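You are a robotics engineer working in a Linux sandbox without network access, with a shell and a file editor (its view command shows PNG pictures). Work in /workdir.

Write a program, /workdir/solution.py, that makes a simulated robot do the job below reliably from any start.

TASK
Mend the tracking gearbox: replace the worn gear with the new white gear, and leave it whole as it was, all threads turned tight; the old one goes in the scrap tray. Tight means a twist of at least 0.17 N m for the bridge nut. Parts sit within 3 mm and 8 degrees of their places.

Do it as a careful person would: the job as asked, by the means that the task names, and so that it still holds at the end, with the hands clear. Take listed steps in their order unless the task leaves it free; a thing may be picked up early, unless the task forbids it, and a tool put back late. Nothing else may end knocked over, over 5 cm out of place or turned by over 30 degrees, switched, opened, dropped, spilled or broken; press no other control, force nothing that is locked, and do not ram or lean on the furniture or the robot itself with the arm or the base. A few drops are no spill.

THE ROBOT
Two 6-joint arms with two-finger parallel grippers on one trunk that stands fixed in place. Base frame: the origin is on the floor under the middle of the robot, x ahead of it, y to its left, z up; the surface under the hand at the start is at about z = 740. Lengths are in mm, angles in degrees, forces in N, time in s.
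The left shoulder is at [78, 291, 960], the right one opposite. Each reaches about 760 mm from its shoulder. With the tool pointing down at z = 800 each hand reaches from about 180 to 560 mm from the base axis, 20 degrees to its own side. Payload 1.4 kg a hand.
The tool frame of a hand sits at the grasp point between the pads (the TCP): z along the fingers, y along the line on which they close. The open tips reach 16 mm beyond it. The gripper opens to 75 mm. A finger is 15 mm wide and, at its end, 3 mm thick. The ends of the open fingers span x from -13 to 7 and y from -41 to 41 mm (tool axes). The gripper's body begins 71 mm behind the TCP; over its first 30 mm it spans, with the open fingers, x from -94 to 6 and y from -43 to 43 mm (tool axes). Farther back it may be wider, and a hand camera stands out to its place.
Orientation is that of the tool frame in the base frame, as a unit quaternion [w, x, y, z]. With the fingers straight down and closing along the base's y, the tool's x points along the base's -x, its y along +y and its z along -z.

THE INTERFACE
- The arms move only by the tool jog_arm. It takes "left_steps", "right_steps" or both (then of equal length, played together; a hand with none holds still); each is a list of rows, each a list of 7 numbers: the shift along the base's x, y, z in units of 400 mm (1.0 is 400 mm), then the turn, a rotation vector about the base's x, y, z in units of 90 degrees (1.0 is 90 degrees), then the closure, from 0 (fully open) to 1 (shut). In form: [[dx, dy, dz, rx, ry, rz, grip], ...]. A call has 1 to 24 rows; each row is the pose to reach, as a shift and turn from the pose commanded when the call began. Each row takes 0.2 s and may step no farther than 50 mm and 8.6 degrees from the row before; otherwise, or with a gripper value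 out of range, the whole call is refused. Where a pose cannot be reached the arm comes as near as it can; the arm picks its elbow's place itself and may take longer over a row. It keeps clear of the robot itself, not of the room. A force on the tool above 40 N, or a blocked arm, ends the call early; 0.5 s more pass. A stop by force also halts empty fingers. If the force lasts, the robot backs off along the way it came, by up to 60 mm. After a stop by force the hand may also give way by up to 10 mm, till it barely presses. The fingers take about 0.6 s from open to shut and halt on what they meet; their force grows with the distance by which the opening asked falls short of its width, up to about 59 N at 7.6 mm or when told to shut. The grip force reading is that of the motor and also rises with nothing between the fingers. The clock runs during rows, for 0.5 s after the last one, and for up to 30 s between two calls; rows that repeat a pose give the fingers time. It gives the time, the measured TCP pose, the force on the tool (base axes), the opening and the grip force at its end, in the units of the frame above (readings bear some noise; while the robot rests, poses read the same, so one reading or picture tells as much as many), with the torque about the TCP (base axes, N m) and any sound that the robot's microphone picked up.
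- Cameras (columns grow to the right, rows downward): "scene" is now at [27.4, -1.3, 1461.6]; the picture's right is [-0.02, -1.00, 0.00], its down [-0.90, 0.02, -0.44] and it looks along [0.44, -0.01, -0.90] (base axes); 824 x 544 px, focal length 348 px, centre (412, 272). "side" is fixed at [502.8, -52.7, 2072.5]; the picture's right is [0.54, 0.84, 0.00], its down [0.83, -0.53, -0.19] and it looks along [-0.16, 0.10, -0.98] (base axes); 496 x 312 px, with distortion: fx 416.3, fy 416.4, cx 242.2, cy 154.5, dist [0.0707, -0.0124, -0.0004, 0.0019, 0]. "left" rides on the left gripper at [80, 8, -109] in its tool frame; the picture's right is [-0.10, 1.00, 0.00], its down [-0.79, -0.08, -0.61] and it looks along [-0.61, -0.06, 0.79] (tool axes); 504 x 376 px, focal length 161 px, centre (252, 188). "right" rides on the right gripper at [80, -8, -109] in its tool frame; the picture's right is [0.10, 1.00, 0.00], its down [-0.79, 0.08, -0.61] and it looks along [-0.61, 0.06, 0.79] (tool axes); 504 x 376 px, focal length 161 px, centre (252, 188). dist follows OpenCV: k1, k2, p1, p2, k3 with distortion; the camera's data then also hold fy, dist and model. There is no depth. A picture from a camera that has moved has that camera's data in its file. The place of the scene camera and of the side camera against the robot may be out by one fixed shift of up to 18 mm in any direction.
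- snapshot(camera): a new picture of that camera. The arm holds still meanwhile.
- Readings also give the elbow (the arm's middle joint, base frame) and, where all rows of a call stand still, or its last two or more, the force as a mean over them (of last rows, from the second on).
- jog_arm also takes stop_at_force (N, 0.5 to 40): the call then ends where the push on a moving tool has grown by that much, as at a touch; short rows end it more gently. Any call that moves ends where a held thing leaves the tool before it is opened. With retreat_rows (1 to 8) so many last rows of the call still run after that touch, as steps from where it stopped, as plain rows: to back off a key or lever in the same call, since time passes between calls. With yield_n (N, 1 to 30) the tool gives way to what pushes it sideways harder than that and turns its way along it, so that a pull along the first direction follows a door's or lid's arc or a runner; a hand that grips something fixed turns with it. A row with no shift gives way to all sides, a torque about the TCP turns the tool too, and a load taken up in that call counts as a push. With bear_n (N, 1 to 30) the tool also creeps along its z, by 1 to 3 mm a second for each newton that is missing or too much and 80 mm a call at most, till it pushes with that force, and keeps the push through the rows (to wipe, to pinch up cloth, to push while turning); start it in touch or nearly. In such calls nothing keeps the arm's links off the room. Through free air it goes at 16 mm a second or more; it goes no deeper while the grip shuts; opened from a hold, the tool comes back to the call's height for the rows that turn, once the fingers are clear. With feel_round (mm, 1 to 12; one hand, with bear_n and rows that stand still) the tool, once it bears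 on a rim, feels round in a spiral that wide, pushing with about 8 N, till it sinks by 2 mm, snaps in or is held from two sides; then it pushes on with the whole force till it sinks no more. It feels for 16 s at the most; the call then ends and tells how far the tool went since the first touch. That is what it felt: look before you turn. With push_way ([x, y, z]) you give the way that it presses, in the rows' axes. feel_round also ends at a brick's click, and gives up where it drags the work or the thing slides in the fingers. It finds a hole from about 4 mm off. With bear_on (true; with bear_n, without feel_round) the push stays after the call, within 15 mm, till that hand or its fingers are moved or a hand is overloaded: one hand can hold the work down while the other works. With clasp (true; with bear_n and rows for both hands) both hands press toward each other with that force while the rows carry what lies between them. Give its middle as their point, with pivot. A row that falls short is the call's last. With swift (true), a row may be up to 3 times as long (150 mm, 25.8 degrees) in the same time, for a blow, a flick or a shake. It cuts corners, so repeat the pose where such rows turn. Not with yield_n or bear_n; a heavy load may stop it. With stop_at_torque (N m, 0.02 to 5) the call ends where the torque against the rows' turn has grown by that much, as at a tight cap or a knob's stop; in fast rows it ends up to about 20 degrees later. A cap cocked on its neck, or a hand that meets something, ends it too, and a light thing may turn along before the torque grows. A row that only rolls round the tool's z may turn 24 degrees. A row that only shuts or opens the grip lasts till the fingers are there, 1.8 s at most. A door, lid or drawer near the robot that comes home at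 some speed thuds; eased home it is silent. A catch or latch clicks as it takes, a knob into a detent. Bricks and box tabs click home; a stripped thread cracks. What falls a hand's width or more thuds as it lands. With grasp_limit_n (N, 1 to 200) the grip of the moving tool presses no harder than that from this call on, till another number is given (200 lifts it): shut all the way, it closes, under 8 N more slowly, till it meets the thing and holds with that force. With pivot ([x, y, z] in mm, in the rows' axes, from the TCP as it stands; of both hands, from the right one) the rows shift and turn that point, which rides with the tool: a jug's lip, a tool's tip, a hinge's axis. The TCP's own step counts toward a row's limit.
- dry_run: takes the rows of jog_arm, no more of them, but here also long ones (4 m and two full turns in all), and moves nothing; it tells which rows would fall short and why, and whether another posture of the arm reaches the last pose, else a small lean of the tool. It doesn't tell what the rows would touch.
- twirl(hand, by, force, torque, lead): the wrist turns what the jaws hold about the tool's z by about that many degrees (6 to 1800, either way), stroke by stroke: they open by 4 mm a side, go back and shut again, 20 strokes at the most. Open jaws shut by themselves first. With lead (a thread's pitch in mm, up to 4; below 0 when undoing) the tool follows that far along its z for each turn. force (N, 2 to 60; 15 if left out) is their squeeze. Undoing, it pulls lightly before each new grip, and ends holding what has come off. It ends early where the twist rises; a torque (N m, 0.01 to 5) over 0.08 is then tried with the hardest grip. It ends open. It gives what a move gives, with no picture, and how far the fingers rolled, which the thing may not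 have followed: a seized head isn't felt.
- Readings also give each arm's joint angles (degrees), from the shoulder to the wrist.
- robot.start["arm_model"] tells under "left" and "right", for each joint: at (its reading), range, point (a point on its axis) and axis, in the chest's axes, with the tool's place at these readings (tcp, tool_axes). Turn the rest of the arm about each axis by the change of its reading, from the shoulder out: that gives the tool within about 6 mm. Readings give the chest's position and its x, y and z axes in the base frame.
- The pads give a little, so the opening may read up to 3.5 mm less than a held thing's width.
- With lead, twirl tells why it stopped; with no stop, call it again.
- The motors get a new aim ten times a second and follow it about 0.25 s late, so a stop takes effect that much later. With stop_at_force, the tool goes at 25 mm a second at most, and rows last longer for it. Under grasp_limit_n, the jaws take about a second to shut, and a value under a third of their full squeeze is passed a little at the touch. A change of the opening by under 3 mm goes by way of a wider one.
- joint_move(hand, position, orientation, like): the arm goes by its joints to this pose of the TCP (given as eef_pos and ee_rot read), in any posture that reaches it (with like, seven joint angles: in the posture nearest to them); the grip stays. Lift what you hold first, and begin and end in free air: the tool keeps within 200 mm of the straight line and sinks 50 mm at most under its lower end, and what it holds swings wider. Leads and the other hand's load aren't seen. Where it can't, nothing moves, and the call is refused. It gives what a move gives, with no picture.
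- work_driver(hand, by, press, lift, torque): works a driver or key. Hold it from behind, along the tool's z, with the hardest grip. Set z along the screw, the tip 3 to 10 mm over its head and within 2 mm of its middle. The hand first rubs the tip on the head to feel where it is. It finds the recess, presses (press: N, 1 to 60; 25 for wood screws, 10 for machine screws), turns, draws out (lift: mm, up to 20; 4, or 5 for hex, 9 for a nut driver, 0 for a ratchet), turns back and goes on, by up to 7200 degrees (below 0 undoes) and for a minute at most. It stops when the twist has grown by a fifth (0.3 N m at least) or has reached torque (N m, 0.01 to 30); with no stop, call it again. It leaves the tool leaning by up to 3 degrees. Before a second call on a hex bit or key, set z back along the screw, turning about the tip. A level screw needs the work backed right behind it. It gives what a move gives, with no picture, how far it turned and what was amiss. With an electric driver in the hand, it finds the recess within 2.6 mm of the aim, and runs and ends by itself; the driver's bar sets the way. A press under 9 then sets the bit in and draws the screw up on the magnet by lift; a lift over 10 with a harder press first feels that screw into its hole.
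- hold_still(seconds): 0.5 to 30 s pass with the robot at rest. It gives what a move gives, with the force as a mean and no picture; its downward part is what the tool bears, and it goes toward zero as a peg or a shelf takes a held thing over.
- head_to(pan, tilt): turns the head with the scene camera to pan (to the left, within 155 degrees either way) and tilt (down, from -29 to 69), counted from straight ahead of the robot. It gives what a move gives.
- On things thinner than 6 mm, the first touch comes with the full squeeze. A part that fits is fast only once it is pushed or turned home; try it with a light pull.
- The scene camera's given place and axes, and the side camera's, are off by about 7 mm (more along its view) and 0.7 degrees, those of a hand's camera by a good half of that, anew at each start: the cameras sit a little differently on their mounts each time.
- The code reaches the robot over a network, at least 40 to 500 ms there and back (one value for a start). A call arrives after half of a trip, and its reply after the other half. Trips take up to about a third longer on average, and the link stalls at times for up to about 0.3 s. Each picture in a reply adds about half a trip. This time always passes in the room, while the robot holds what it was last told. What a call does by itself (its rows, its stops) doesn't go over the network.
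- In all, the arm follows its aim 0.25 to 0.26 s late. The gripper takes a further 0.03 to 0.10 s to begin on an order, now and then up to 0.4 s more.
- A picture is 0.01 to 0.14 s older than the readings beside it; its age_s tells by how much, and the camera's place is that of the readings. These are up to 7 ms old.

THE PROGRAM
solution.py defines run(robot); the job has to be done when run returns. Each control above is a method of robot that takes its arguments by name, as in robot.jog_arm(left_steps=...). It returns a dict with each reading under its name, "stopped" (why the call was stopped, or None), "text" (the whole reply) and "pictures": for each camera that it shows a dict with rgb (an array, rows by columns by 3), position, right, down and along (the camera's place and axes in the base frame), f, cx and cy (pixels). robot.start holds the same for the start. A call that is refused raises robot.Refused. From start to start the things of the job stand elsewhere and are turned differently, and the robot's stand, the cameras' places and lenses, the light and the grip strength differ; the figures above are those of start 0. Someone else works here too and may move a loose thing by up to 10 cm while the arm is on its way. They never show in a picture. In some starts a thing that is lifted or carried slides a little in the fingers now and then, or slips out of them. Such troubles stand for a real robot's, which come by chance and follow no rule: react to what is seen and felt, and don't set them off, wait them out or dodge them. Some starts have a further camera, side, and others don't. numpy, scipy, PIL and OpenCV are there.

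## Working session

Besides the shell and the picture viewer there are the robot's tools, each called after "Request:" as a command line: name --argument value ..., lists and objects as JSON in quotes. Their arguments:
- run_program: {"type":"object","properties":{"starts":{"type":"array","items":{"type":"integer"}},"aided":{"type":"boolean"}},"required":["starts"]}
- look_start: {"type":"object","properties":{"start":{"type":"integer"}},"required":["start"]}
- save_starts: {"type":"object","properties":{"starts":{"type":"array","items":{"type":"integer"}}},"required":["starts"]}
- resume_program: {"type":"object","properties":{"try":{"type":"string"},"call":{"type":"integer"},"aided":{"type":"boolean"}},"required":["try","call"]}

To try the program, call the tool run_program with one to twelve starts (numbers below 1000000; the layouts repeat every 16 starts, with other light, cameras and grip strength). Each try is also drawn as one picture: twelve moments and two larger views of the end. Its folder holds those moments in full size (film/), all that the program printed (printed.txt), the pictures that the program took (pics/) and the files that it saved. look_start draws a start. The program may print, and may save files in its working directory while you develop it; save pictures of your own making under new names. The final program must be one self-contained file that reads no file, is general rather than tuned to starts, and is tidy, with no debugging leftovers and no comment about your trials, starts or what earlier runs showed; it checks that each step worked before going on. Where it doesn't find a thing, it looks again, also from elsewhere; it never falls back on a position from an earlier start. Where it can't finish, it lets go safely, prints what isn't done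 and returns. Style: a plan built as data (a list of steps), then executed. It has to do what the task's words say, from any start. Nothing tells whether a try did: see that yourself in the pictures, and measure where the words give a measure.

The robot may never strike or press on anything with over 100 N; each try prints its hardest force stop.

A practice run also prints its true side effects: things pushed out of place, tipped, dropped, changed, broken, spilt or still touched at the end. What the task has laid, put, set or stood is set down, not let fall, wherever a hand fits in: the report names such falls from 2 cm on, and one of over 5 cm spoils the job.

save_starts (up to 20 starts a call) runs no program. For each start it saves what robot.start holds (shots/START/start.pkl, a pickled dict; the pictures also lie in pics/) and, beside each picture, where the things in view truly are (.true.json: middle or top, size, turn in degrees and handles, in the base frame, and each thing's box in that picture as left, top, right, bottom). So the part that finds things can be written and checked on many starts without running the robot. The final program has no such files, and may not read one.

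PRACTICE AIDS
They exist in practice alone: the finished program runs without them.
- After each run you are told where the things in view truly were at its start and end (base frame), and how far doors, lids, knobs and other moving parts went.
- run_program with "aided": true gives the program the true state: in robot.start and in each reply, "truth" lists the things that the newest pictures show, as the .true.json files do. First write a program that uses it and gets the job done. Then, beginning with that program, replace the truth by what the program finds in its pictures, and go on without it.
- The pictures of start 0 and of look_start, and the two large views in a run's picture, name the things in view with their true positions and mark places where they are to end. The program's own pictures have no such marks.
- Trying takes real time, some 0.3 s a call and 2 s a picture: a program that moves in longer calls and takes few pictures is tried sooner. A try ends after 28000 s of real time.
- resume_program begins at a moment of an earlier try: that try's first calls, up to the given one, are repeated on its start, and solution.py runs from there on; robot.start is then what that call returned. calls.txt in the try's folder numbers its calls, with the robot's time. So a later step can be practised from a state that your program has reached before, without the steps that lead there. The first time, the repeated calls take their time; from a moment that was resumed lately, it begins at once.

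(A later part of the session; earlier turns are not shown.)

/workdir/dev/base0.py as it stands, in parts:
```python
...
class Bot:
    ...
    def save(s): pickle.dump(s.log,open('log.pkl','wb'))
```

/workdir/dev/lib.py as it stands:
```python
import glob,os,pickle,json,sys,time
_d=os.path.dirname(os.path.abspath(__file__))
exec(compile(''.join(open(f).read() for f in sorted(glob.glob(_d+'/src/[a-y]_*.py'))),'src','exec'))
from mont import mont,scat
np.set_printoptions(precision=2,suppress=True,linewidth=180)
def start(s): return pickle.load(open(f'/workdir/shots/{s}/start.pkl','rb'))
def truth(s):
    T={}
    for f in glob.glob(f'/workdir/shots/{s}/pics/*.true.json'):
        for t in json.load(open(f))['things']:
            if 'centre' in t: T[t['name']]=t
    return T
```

View /workdir/pics/z.png

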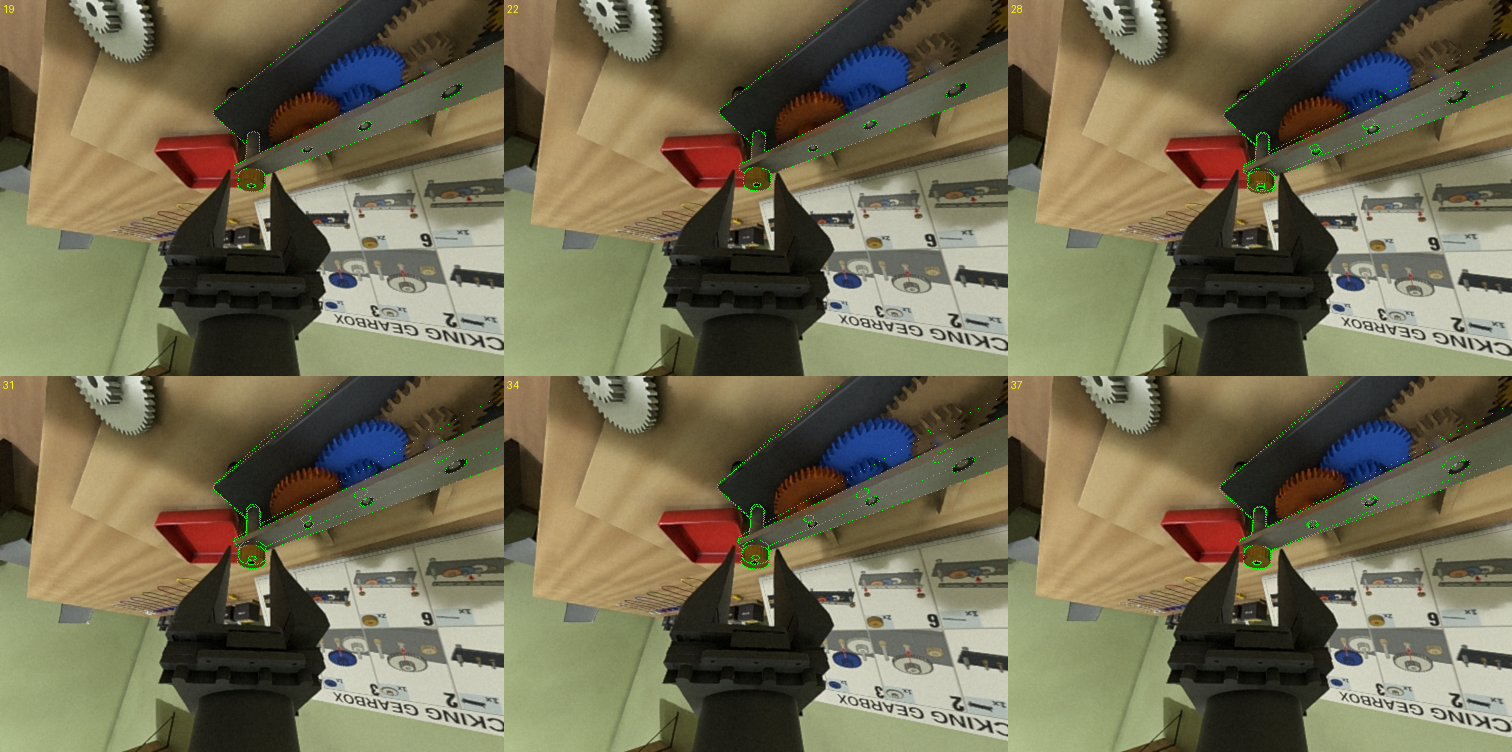

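```bash
cd /workdir; grep -c 'out of reach' runs/012_*/trace.txt; sed -n '/MARK 8/,/trouble 9: call 210/p' runs/012_start12/trace.txt | grep -v -e 'confirm .* nut' -e 'confirm \(plate\|tray\|orange\|blue\|worn\)' | cut -c1-200; echo; sed -n '/MARK 11/,/MARK 12/p' runs/012_start3/trace.txt | grep -v -e 'confirm .* nut' -e 'confirm \(tray\|orange\|blue\|worn\)' | cut -c1-200
```

```text
runs/012_start0/trace.txt:0
runs/012_start1/trace.txt:0
runs/012_start11/trace.txt:0
runs/012_start12/trace.txt:13
runs/012_start13/trace.txt:0
runs/012_start2/trace.txt:0
runs/012_start3/trace.txt:0
runs/012_start4/trace.txt:0
runs/012_start5/trace.txt:0
runs/012_start6/trace.txt:0
runs/012_start8/trace.txt:0
runs/012_start9/trace.txt:0
MARK 8 put the worn gear in the scrap tray: call 178, sim 325 s, real 644 s
  180 confirm white gear True 100 0.84 R gap 31.2 Fz 1 Mz 0.03 | true [-135  -45    8] yaw 160 tilt 19 err [ 1.7  1.6 -1.1] mytilt 18.1
  180 reach white gear [  2.4   2.9 -37.7  -2.2   0.9  -0.3] R gap 31.2 Fz 1 Mz 0.03 | true [-135  -45    8] yaw 160 tilt 19 err [ 1.7  1.6 -1.1] mytilt 18.1
   NOTE 181 right hand out of reach, approached as far as the arm can: row 3 (row 3: the arm would meet the robot's body; short by 10.0 mm and 1.0 degrees)
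  182 confirm white gear True 73 0.69 R gap 31.2 Fz -0 Mz 0.00 | true [-135  -45    8] yaw 160 tilt 19 err [ 4.5  2.5 -2.7] mytilt 18.4
  182 reach white gear [  4.5   4.  -27.3  -1.    0.2  -0.1] R gap 31.2 Fz -0 Mz 0.00 | true [-135  -45    8] yaw 160 tilt 19 err [ 4.5  2.5 -2.7] mytilt 18.4
   NOTE 183 right hand out of reach, approached as far as the arm can: row 1 (row 1: the arm would meet the robot's body; short by 9.0 mm and 0.0 degrees)
  184 confirm white gear True 79 0.75 R gap 31.2 Fz 1 Mz 0.01 | true [-135  -45    8] yaw 160 tilt 19 err [ 3.7  3.2 -2.9] mytilt 18.7
  184 reach white gear [  4.4   4.  -27.5  -1.1  -0.1  -0.3] R gap 31.2 Fz 1 Mz 0.01 | true [-135  -45    8] yaw 160 tilt 19 err [ 3.7  3.2 -2.9] mytilt 18.7
   NOTE 185 right hand out of reach, approached as far as the arm can: row 1 (row 1: the arm would meet the robot's body; short by 8.0 mm and 0.0 degrees)
  186 confirm white gear True 80 0.75 R gap 31.2 Fz 0 Mz 0.02 | true [-135  -45    8] yaw 160 tilt 19 err [ 3.6  3.3 -2.7] mytilt 18.3
  186 reach white gear [  4.3   4.1 -27.3  -1.5   0.4  -0.4] R gap 31.2 Fz 0 Mz 0.02 | true [-135  -45    8] yaw 160 tilt 19 err [ 3.6  3.3 -2.7] mytilt 18.3
   NOTE 187 right hand out of reach, approached as far as the arm can: row 1 (row 1: the arm would meet the robot's body; short by 9.0 mm and 0.0 degrees)
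TROUBLE fit the white gear the white gear is not between the fingers
MARK trouble 9: call 188, sim 337 s, real 665 s
  192 review  406 0.88 [ 0.7 -0.2  0.1  0.  -0.1  0. ] L gap 37.0 Fz 1 Mz -0.05 | chassis moved [1. 0. 0.] yaw 0 tilt 0
  192 confirm white gear True 97 1.0 L gap 37.0 Fz 1 Mz -0.05 | true [-135  -45    8] yaw 160 tilt 19 err [ 2.   0.5 -2.9] mytilt 19.7
  194 confirm white gear True 103 0.87 R gap 31.0 Fz 2 Mz 0.02 | true [-135  -45    8] yaw 160 tilt 19 err [ 1.6  0.7 -0.6] mytilt 18.0
  194 reach white gear [  0.7   0.5 -34.   -1.2   1.4   0.1] R gap 31.0 Fz 2 Mz 0.02 | true [-135  -45    8] yaw 160 tilt 19 err [ 1.6  0.7 -0.6] mytilt 18.0
   NOTE 195 right hand out of reach, approached as far as the arm can: row 2 (row 2: the arm would meet the robot's body; short by 9.0 mm and 0.0 degrees)
  196 confirm white gear False 62 0.6 R gap 31.0 Fz 1 Mz -0.01 | true [-135  -45    8] yaw 160 tilt 19 err [ 1.6  0.7 -0.6] mytilt 18.0
  196 confirm white gear False 56 0.53 R gap 31.0 Fz 1 Mz -0.01 | true [-135  -45    8] yaw 160 tilt 19 err [ 1.6  0.7 -0.6] mytilt 18.0
  196 confirm white gear False 33 0.34 R gap 31.0 Fz 1 Mz -0.01 | true [-135  -45    8] yaw 160 tilt 19 err [ 1.6  0.7 -0.6] mytilt 18.0
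  196 confirm white gear False 39 0.55 R gap 31.0 Fz 1 Mz -0.01 | true [-135  -45    8] yaw 160 tilt 19 err [ 1.6  0.7 -0.6] mytilt 18.0
TROUBLE fit the white gear the white gear is not where it was
MARK trouble 9: call 196, sim 350 s, real 684 s
  200 review  402 0.87 [ 0.7 -0.2  0.1  0.  -0.1 -0. ] L gap 37.0 Fz 1 Mz -0.05 | chassis moved [1. 0. 0.] yaw 0 tilt 0
  200 confirm white gear True 99 1.0 L gap 37.0 Fz 1 Mz -0.05 | true [-135  -45    8] yaw 160 tilt 19 err [0.9 0.6 0.6] mytilt 15.7
  202 confirm white gear True 90 0.76 R gap 31.0 Fz 2 Mz 0.01 | true [-135  -45    8] yaw 160 tilt 19 err [ 2.2  3.6 -2.1] mytilt 17.2
  202 reach white gear [  2.1   5.  -38.5  -3.3  -1.6  -0.5] R gap 31.0 Fz 2 Mz 0.01 | true [-135  -45    8] yaw 160 tilt 19 err [ 2.2  3.6 -2.1] mytilt 17.2
   NOTE 203 right hand out of reach, approached as far as the arm can: row 3 (row 3: the arm would meet the robot's body; short by 7.0 mm and 1.0 degrees)
  204 confirm white gear True 83 0.8 R gap 31.0 Fz 1 Mz 0.06 | true [-135  -45    8] yaw 160 tilt 19 err [ 0.4  1.2 -0.7] mytilt 17.8
  204 reach white gear [ -1.9  -1.7 -19.9  -0.7  -1.9   0. ] R gap 31.0 Fz 1 Mz 0.06 | true [-135  -45    8] yaw 160 tilt 19 err [ 0.4  1.2 -0.7] mytilt 17.8
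   NOTE 205 right hand out of reach, approached as far as the arm can: row 1 (row 1: the arm would meet the robot's body; short by 12.0 mm and 1.0 degrees)
  206 confirm white gear True 82 0.8 R gap 31.0 Fz 0 Mz 0.04 | true [-135  -45    8] yaw 160 tilt 19 err [ 0.9  1.7 -1. ] mytilt 18.4
  206 reach white gear [ -1.6  -1.2 -20.4  -0.9  -2.5   0. ] R gap 31.0 Fz 0 Mz 0.04 | true [-135  -45    8] yaw 160 tilt 19 err [ 0.9  1.7 -1. ] mytilt 18.4
   NOTE 207 right hand out of reach, approached as far as the arm can: row 1 (row 1: the arm would meet the robot's body; short by 11.0 mm and 1.0 degrees)
  208 confirm white gear True 82 0.8 R gap 31.0 Fz 1 Mz 0.05 | true [-135  -45    8] yaw 160 tilt 19 err [ 0.6  1.2 -0.6] mytilt 18.5
  208 reach white gear [ -2.   -1.7 -20.   -1.2  -2.5  -0. ] R gap 31.0 Fz 1 Mz 0.05 | true [-135  -45    8] yaw 160 tilt 19 err [ 0.6  1.2 -0.6] mytilt 18.5
   NOTE 209 right hand out of reach, approached as far as the arm can: row 1 (row 1: the arm would meet the robot's body; short by 11.0 mm and 1.0 degrees)
TROUBLE fit the white gear the white gear is not between the fingers
MARK trouble 9: call 210, sim 369 s, real 711 s

MARK 11 put the orange gear back: call 282, sim 446 s, real 955 s
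  284 true  81 0.7 [-0.5 -0.4  0.2  0.  -0.1 -0. ] L gap 36.6 Fz 1 Mz -0.01 | chassis moved [1. 0. 0.] yaw 0 tilt 0
  284 confirm plate True 230 1.0 L gap 36.6 Fz 1 Mz -0.01 | true [-83 162   3] yaw -90 tilt 0 err [-0.5  1.2  0.5] mytilt 0.2
  284 reach plate [ -2.1   2.8 -38.1   0.7   0.2   0. ] L gap 36.6 Fz 1 Mz -0.01 | true [-83 162   3] yaw -90 tilt 0 err [-0.5  1.2  0.5] mytilt 0.2
  286 confirm plate True 234 1.0 L gap 36.6 Fz 1 Mz 0.02 | true [-83 162   3] yaw -90 tilt 0 err [-0.7  2.1  0.1] mytilt 0.1
  286 reach plate [ 1.1  1.7 -2.6  0.3 -0.4 -0.1] L gap 36.6 Fz 1 Mz 0.02 | true [-83 162   3] yaw -90 tilt 0 err [-0.7  2.1  0.1] mytilt 0.1
  288 confirm plate True 234 1.0 L gap 36.6 Fz 2 Mz 0.01 | true [-83 162   3] yaw -90 tilt 0 err [-0.6  1.8  0.3] mytilt 0.1
  288 reach plate [ 0.5  1.4 -1.5  0.1  0.  -0.1] L gap 36.6 Fz 2 Mz 0.01 | true [-83 162   3] yaw -90 tilt 0 err [-0.6  1.8  0.3] mytilt 0.1
  291 hold plate 150 0.94 [ 0.  -0.1  0.2 -0.1 -0.1 -0.2] L gap 23.0 Fz -4 Mz 0.04 | true [-81 164 122] yaw -90 tilt 1 err [-1.5  1.7  0.8] mytilt 0.8
  291 true  192 0.79 [ 0.3 -1.1 -0.7 -0.  -0.  -0. ] L gap 23.0 Fz -4 Mz 0.04 | chassis moved [1. 0. 0.] yaw 0 tilt 0
  293 hold plate 138 0.97 [ 0.1 -0.1 -0.  -0.   0.1 -0.1] L gap 23.0 Fz 0 Mz 0.00 | true [  0  -2 113] yaw -90 tilt 0 err [1.  1.6 1.8] mytilt 0.4
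  293 true  162 0.98 [-0.7 -0.1 -0.1 -0.1  0.1 -0.1] L gap 23.0 Fz 0 Mz 0.00 | chassis moved [1. 0. 0.] yaw 0 tilt 0
  295 hold plate 140 0.99 [ 0.2 -0.1 -0.1 -0.  -0.  -0.1] L gap 23.0 Fz 2 Mz 0.04 | true [-2 -2 93] yaw -90 tilt 0 err [-0.3  1.6  1.2] mytilt 0.5
  295 true  157 1.0 [-0.1  0.  -0.4 -0.2  0.  -0. ] L gap 23.0 Fz 2 Mz 0.04 | chassis moved [1. 0. 0.] yaw 0 tilt 0
  296 slide plate 12.0 19.05 [-2.6 -0.6  7.  -0.1  0.5 -0.1] L gap 23.0 Fz 4 Mz 0.01 | true [-2 -2 93] yaw -90 tilt 0 err [-0.7  1.4  0.1] mytilt 0.5
  297 slide plate 12.0 19.39 [ 2.5 -1.9  7.4 -0.5 -1.   0.3] L gap 23.0 Fz 3 Mz 0.06 | true [ 3 -4 93] yaw -90 tilt 1 err [-0.3  2.   0.4] mytilt 1.1
  298 slide plate 12.0 19.3 [ 3.6 -2.3  7.2 -0.8 -0.9 -0.3] L gap 23.0 Fz 3 Mz -0.10 | true [ 4 -4 93] yaw -91 tilt 1 err [-0.2  1.5  0.3] mytilt 1.2
  299 slide plate 12.0 19.16 [ 2.7 -3.   7.1 -0.8 -0.8  0.1] L gap 22.9 Fz 0 Mz 0.04 | true [ 3 -4 93] yaw -90 tilt 1 err [-0.1  0.8  0.2] mytilt 1.2
  300 slide plate 12.0 19.74 [ 4.2 -3.1  7.7 -0.7 -1.6 -0.1] L gap 22.9 Fz 2 Mz 0.00 | true [ 5 -5 93] yaw -91 tilt 2 err [-0.4  1.8  0.7] mytilt 1.7
  301 slide plate 12.0 19.57 [ 3.4 -2.7  7.5 -0.7 -1.4 -0.3] L gap 22.9 Fz 0 Mz 0.03 | true [ 4 -4 93] yaw -91 tilt 2 err [-0.3  1.1  0.6] mytilt 1.6
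  302 slide plate 12.0 19.24 [ 3.1 -4.2  7.2 -0.8 -0.8  0.1] L gap 22.9 Fz 2 Mz 0.06 | true [ 3 -6 93] yaw -90 tilt 1 err [0.4 1.7 0.2] mytilt 1.2
  303 slide plate 12.0 19.38 [ 3.5 -3.3  7.3 -1.  -1.1 -0.1] L gap 22.9 Fz 2 Mz -0.04 | true [ 4 -6 93] yaw -91 tilt 1 err [-0.2  2.5  0.4] mytilt 1.5
TROUBLE put the plate back the plate does not slide on its pin
MARK trouble 12: call 303, sim 503 s, real 1097 s
  305 review  287 0.85 [ 0.7 -0.1 -0.   0.   0.  -0.1] L gap 22.9 Fz 2 Mz 0.02 | chassis moved [1. 0. 0.] yaw 0 tilt 0
  307 hold plate 151 0.97 [ 0.2 -0.2 -0.   0.1  0.7  0.5] L gap 22.9 Fz 1 Mz -0.01 | true [-105  197   33] yaw -91 tilt 1 err [-1.1  1.8 -0.2] mytilt 0.6
  307 true  63 0.59 [-0.1 -0.9  0.4 -0.  -0.1  0. ] L gap 22.9 Fz 1 Mz -0.01 | chassis moved [1. 0. 0.] yaw 0 tilt 0
  308 down plate 0.22 L gap 22.9 Fz 4 Mz 0.01 | true [-106  197    3] yaw -90 tilt 0 err [-0.7  1.9  0.2] mytilt 0.4
  311 true  69 0.6 [-0.9  0.3  0.2  0.  -0.3  0.1] L gap 37.0 Fz -3 Mz 0.05 | chassis moved [1. 0. 0.] yaw 0 tilt 0
  311 confirm plate True 230 1.0 L gap 37.0 Fz -3 Mz 0.05 | true [-106  197    3] yaw -90 tilt 0 err [-1.   1.4  0.8] mytilt 0.1
  313 true  64 0.63 [-0.5 -0.2  0.2  0.1  0.1  0.2] L gap 37.0 Fz 3 Mz -0.03 | chassis moved [1. 0. 0.] yaw 0 tilt 0
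  313 confirm plate True 232 1.0 L gap 37.0 Fz 3 Mz -0.03 | true [-106  197    3] yaw -90 tilt 0 err [-0.4  0.5  0.7] mytilt 0.1
  313 reach plate [ -1.2   0.9 -36.6   0.2   0.1  -0.2] L gap 37.0 Fz 3 Mz -0.03 | true [-106  197    3] yaw -90 tilt 0 err [-0.4  0.5  0.7] mytilt 0.1
  315 confirm plate True 233 1.0 L gap 37.0 Fz 3 Mz -0.03 | true [-106  197    3] yaw -90 tilt 0 err [-0.6  1.1  0.1] mytilt 0.1
  315 reach plate [ 0.2  1.4 -1.4 -0.   0.2  0.2] L gap 37.0 Fz 3 Mz -0.03 | true [-106  197    3] yaw -90 tilt 0 err [-0.6  1.1  0.1] mytilt 0.1
  318 hold plate 155 0.97 [ 0.4  0.   0.2 -0.  -0.1 -0. ] L gap 23.0 Fz -4 Mz 0.05 | true [-105  197  123] yaw -90 tilt 0 err [-1.4  1.2  1. ] mytilt 0.3
  318 true  189 0.77 [-0.2 -0.6 -0.3  0.1 -0.1  0.1] L gap 23.0 Fz -4 Mz 0.05 | chassis moved [1. 0. 0.] yaw 0 tilt 0
  320 hold plate 139 0.97 [ 0.5 -0.1 -0.1  0.   0.   0.1] L gap 23.0 Fz 0 Mz -0.01 | true [ -1  -1 112] yaw -90 tilt 0 err [0.9 1.3 0.6] mytilt 0.4
  320 true  161 0.98 [-0.4 -0.1  0.5 -0.   0.1 -0.3] L gap 23.0 Fz 0 Mz -0.01 | chassis moved [1. 0. 0.] yaw 0 tilt 0
  322 hold plate 139 0.98 [ 0.5 -0.1 -0.1  0.  -0.2  0.1] L gap 22.9 Fz -1 Mz 0.01 | true [-2 -2 93] yaw -90 tilt 1 err [-0.9  1.5  0.9] mytilt 0.6
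  322 true  158 1.0 [ 0.2  0.1  0.1 -0.3 -0.   0.1] L gap 22.9 Fz -1 Mz 0.01 | chassis moved [1. 0. 0.] yaw 0 tilt 0
  323 slide plate 12.0 19.2 [-1.5 -0.9  7.2 -0.1  0.3 -0.2] L gap 22.9 Fz 7 Mz -0.04 | true [-2 -2 93] yaw -90 tilt 0 err [0.4 1.  0.2] mytilt 0.3
  324 slide plate 12.0 19.55 [ 3.  -1.6  7.5 -0.5 -1.   0.3] L gap 22.9 Fz 3 Mz 0.08 | true [ 3 -3 93] yaw -90 tilt 1 err [0.2 1.3 0.5] mytilt 1.1
  325 slide plate 12.0 19.49 [ 3.9 -1.6  7.5 -0.5 -0.9 -0. ] L gap 22.9 Fz 3 Mz -0.10 | true [ 4 -3 93] yaw -90 tilt 1 err [0.2 1.3 0.5] mytilt 1.0
  326 slide plate 12.0 19.7 [ 2.9 -2.1  7.6 -0.9 -1.2  0.1] L gap 22.9 Fz 2 Mz 0.09 | true [ 3 -3 93] yaw -90 tilt 1 err [0.2 0.7 0.7] mytilt 1.5
  327 slide plate 12.0 19.42 [ 4.1 -3.2  7.4 -0.8 -1.2 -0.5] L gap 22.9 Fz 2 Mz -0.04 | true [ 5 -4 93] yaw -91 tilt 2 err [-0.6  0.6  0.4] mytilt 1.5
  328 slide plate 12.0 19.61 [ 3.7 -2.   7.5 -0.8 -1.3  0.2] L gap 22.9 Fz -0 Mz 0.04 | true [ 5 -2 93] yaw -90 tilt 1 err [-1.  -0.2  0.6] mytilt 1.5
  329 slide plate 12.0 19.43 [ 4.  -3.3  7.4 -0.8 -1.1 -0.1] L gap 22.9 Fz 3 Mz 0.06 | true [ 5 -4 93] yaw -90 tilt 1 err [-0.8  0.6  0.4] mytilt 1.3
  330 slide plate 12.0 19.45 [ 3.3 -2.   7.4 -0.9 -1.1  0.1] L gap 22.9 Fz 2 Mz -0.07 | true [ 4 -3 93] yaw -90 tilt 1 err [-0.4  0.8  0.5] mytilt 1.4
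TROUBLE put the plate back the plate does not slide on its pin
MARK trouble 12: call 330, sim 574 s, real 1252 s
  332 review  291 0.86 [ 0.8 -0.1 -0.   0.1  0.  -0.1] L gap 22.9 Fz 2 Mz 0.03 | chassis moved [1. 0. 0.] yaw 0 tilt 0
  334 hold plate 146 0.95 [ 0.5 -0.1  0.   0.1  0.6  0.5] L gap 22.9 Fz 2 Mz 0.03 | true [-106  179   33] yaw -90 tilt 1 err [0.2 1.6 0.5] mytilt 0.5
  334 true  80 0.68 [-0.3 -1.3  0.1  0.1  0.1  0.2] L gap 22.9 Fz 2 Mz 0.03 | chassis moved [1. 0. 0.] yaw 0 tilt 0
  335 down plate -0.17 L gap 22.9 Fz 4 Mz 0.02 | true [-105  180    3] yaw -90 tilt 0 err [-0.3  1.2 -0.2] mytilt 0.2
  338 true  93 0.73 [-0.2  0.5  0.4  0.2 -0.   0.2] L gap 37.0 Fz -2 Mz 0.06 | chassis moved [1. 0. 0.] yaw 0 tilt 0
  338 confirm plate True 230 1.0 L gap 37.0 Fz -2 Mz 0.06 | true [-105  180    3] yaw -90 tilt 0 err [0.  1.1 0.6] mytilt 0.2
  340 true  67 0.6 [-0.4 -0.   0.1 -0.  -0.1  0.2] L gap 37.0 Fz 2 Mz 0.00 | chassis moved [1. 0. 0.] yaw 0 tilt 0
  340 confirm plate True 234 1.0 L gap 37.0 Fz 2 Mz 0.00 | true [-105  180    3] yaw -90 tilt 0 err [0.  1.4 0.5] mytilt 0.1
  340 reach plate [ -1.6  -0.9 -36.4  -0.1   0.4   0.1] L gap 37.0 Fz 2 Mz 0.00 | true [-105  180    3] yaw -90 tilt 0 err [0.  1.4 0.5] mytilt 0.1
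  342 confirm plate True 236 1.0 L gap 37.0 Fz 3 Mz -0.03 | true [-105  180    3] yaw -90 tilt 0 err [-0.   1.7  0.1] mytilt 0.0
  342 reach plate [ 1.3  0.1 -1.3  0.   0.2  0.1] L gap 37.0 Fz 3 Mz -0.03 | true [-105  180    3] yaw -90 tilt 0 err [-0.   1.7  0.1] mytilt 0.0
  345 hold plate 153 0.97 [-0.2 -0.   0.3 -0.   0.  -0. ] L gap 23.0 Fz -3 Mz -0.01 | true [-104  181  124] yaw -90 tilt 0 err [-2.  -0.2  0.3] mytilt 0.4
  345 true  207 0.8 [ 0.6  0.5  0.4 -0.   0.1  0.2] L gap 23.0 Fz -3 Mz -0.01 | chassis moved [1. 0. 0.] yaw 0 tilt 0
  347 hold plate 139 0.97 [-0.1 -0.1 -0.   0.   0.   0. ] L gap 23.0 Fz 1 Mz -0.01 | true [ -2  -4 100] yaw -90 tilt 0 err [0.2 1.5 1.4] mytilt 0.5
  347 true  160 1.0 [-0.2  0.3 -0.6 -0.3  0.1  0. ] L gap 23.0 Fz 1 Mz -0.01 | chassis moved [1. 0. 0.] yaw 0 tilt 0
  349 hold plate 137 0.99 [-0.1 -0.  -0.   0.   0.   0. ] L gap 23.0 Fz -1 Mz -0.03 | true [ 0 -1 94] yaw -90 tilt 0 err [-0.2  1.   0.4] mytilt 0.3
  349 true  159 1.0 [ 0.2  0.1  0.  -0.2 -0.  -0.1] L gap 23.0 Fz -1 Mz -0.03 | chassis moved [1. 0. 0.] yaw 0 tilt 0
  350 slide plate 12.0 14.63 [0.1 0.6 2.7 0.3 0.1 0. ] L gap 23.0 Fz -1 Mz -0.03 | true [ 1  0 88] yaw -90 tilt 0 err [-0.9  0.7  0.6] mytilt 0.3
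  351 slide plate -3.0 0.56 [-0.5 -0.   3.6  0.1  0.1 -0.1] L gap 23.0 Fz 4 Mz 0.01 | true [ 0  0 74] yaw -90 tilt 0 err [-0.5  0.   0.6] mytilt 0.2
  354 true  358 0.96 [ 1.   0.  -0.1 -0.   0.4  0. ] L gap 37.0 Fz -2 Mz 0.01 | chassis moved [1. 0. 0.] yaw 0 tilt 0
  354 on pin plate 186 0.94 [-0.1  0.3  0.7 -0.   0.  -0. ] L gap 37.0 Fz -2 Mz 0.01 | true [-1  0 74] yaw -90 tilt 0 err [1. 0. 0.] mytilt 0.0
MARK 12 put the plate back: call 354, sim 609 s, real 1323 s
```

```bash
cd /workdir/dev; python3 show.py 012_start4 195 197 -s 1 -c 2 | tail -4; cp ../pics/z.png ../pics/z1.png; python3 show.py 012_start9 201 203 -s 4 -c 2 --crop 190 100 316 220 | tail -7; python3 - <<'EOF'
from PIL import Image
a=Image.open('/workdir/pics/z1.png'); b=Image.open('/workdir/pics/z.png')
c=Image.new('RGB',(max(a.width,b.width),a.height+b.height)); c.paste(a,(0,0)); c.paste(b,(0,a.height)); c.save('/workdir/pics/z.png')
EOF
```

```text
[3, 5, 7, 9, 11, 13, 17, 21, 25, 27, 29, 31, 33, 36, 39, 42, 45, 48, 51, 54, 57, 60, 63, 66, 69, 72, 75, 79, 83, 85, 89, 92, 94, 96, 98, 100, 102, 104, 107, 110, 113, 116, 119, 122, 125, 128, 131, 134, 138, 140, 144, 146, 148, 150, 155, 157, 161, 163, 165, 170, 172, 176, 178, 180, 185, 187, 191, 193, 195, 197, 201, 203, 205, 209, 211, 213, 217, 219, 221]
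195 dark 307 0.62
197 dark 186 0.43
197 dark 186 0.42
201 dark 184 0.54
201 blue 91 0.81
203 dark 78 0.36
203 blue 51 0.55
203 blue 50 0.55
203 blue 0 0.0
203 blue 0 0.0
```

View /workdir/pics/z.png

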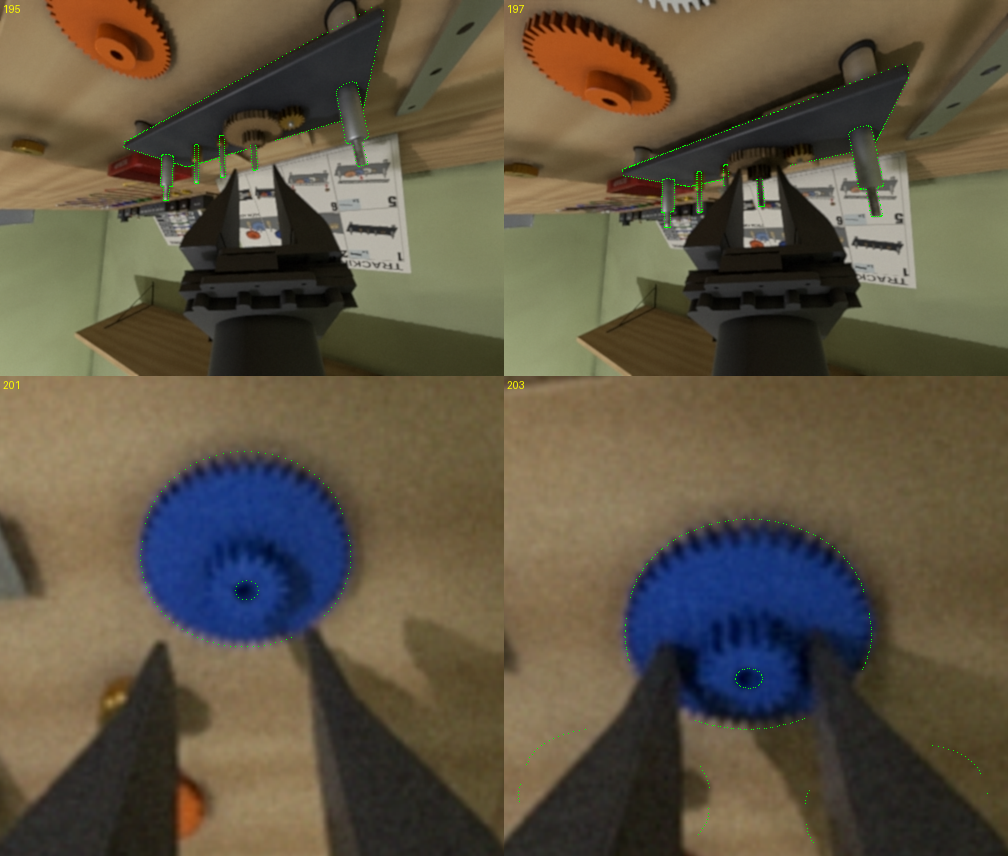

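```bash
cd /workdir/dev; ls -la . src exp; wc -l src/*; cat build.sh
```

```text
.:
total 21612
drwxr-xr-x 5 agent agent     4096 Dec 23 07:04 .
drwxr-xr-x 7 agent agent     4096 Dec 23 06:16 ..
-rw-r--r-- 1 agent agent     1682 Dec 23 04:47 ba.py
-rw-r--r-- 1 agent agent     3065 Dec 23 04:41 base0.py
-rwxr-xr-x 1 agent agent      280 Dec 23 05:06 build.sh
drwxr-xr-x 2 agent agent     4096 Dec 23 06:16 exp
-rw-r--r-- 1 agent agent     3733 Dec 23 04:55 fing.py
-rw-r--r-- 1 agent agent 10850784 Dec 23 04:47 fit003.pkl
-rw-r--r-- 1 agent agent 10850784 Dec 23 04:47 fit003b.pkl
-rw-r--r-- 1 agent agent   280647 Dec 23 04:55 fit004.pkl
-rw-r--r-- 1 agent agent     2656 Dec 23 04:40 kin0.py
-rw-r--r-- 1 agent agent      953 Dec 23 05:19 lag.py
-rw-r--r-- 1 agent agent      540 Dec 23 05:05 lib.py
-rw-r--r-- 1 agent agent     1784 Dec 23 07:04 looks.py
-rw-r--r-- 1 agent agent     1431 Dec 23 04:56 mont.py
-rw-r--r-- 1 agent agent     6559 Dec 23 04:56 qe.pkl
-rw-r--r-- 1 agent agent     1642 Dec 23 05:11 show.py
drwxr-xr-x 2 agent agent     4096 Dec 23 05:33 src
drwxr-xr-x 2 agent agent     4096 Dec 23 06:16 src_v1
-rw-r--r-- 1 agent agent     1481 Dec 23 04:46 t1.py
-rw-r--r-- 1 agent agent      567 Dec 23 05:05 t10.py
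-rw-r--r-- 1 agent agent      397 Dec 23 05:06 t11.py
-rw-r--r-- 1 agent agent     1893 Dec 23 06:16 t12.py
-rw-r--r-- 1 agent agent     1378 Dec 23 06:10 t13.py
-rw-r--r-- 1 agent agent      626 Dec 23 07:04 t14.py
-rw-r--r-- 1 agent agent      849 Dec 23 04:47 t2.py
-rw-r--r-- 1 agent agent     1239 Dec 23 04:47 t3.py
-rw-r--r-- 1 agent agent     1072 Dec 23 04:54 t4.py
-rw-r--r-- 1 agent agent     1163 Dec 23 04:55 t5.py
-rw-r--r-- 1 agent agent     1487 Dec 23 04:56 t6.py
-rw-r--r-- 1 agent agent     2685 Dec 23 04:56 t7.py
-rw-r--r-- 1 agent agent      872 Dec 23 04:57 t8.py
-rw-r--r-- 1 agent agent      344 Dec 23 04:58 t9.py
-rw-r--r-- 1 agent agent     8554 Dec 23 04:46 vis0.py

exp:
total 32
drwxr-xr-x 2 agent agent 4096 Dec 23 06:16 .
drwxr-xr-x 5 agent agent 4096 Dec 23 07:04 ..
-rw-r--r-- 1 agent agent  467 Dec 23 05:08 e1.py
-rw-r--r-- 1 agent agent 1872 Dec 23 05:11 e2.py
-rw-r--r-- 1 agent agent 2675 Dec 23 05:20 e3.py
-rw-r--r-- 1 agent agent  600 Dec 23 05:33 e4.py
-rw-r--r-- 1 agent agent 2738 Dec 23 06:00 e5.py
-rw-r--r-- 1 agent agent 1117 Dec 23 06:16 full.py

src:
total 100
drwxr-xr-x 2 agent agent  4096 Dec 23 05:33 .
drwxr-xr-x 5 agent agent  4096 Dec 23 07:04 ..
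-rw-r--r-- 1 agent agent  2444 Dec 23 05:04 a_geometry.py
-rw-r--r-- 1 agent agent  9461 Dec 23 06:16 b_models.py
-rw-r--r-- 1 agent agent 15781 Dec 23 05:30 c_vision.py
-rw-r--r-- 1 agent agent 13729 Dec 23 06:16 d_hand.py
-rw-r--r-- 1 agent agent 11964 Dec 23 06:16 e_bench.py
-rw-r--r-- 1 agent agent  6170 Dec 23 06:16 f_grips.py
-rw-r--r-- 1 agent agent 15017 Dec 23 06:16 g_job.py
-rw-r--r-- 1 agent agent  5362 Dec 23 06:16 z_dev.py
   93 src/a_geometry.py
  198 src/b_models.py
  280 src/c_vision.py
  283 src/d_hand.py
  238 src/e_bench.py
  114 src/f_grips.py
  321 src/g_job.py
   76 src/z_dev.py
 1603 total
#!/bin/bash
# build.sh experiment.py -> dev solution ; build.sh (no args) -> final
cd /workdir/dev
if [ -n "$1" ]; then cat src/[a-y]_*.py src/z_dev.py "$1" > ../solution.py; else cat src/[a-y]_*.py > ../solution.py; fi
python3 -m py_compile ../solution.py; rm -rf ../__pycache__
```

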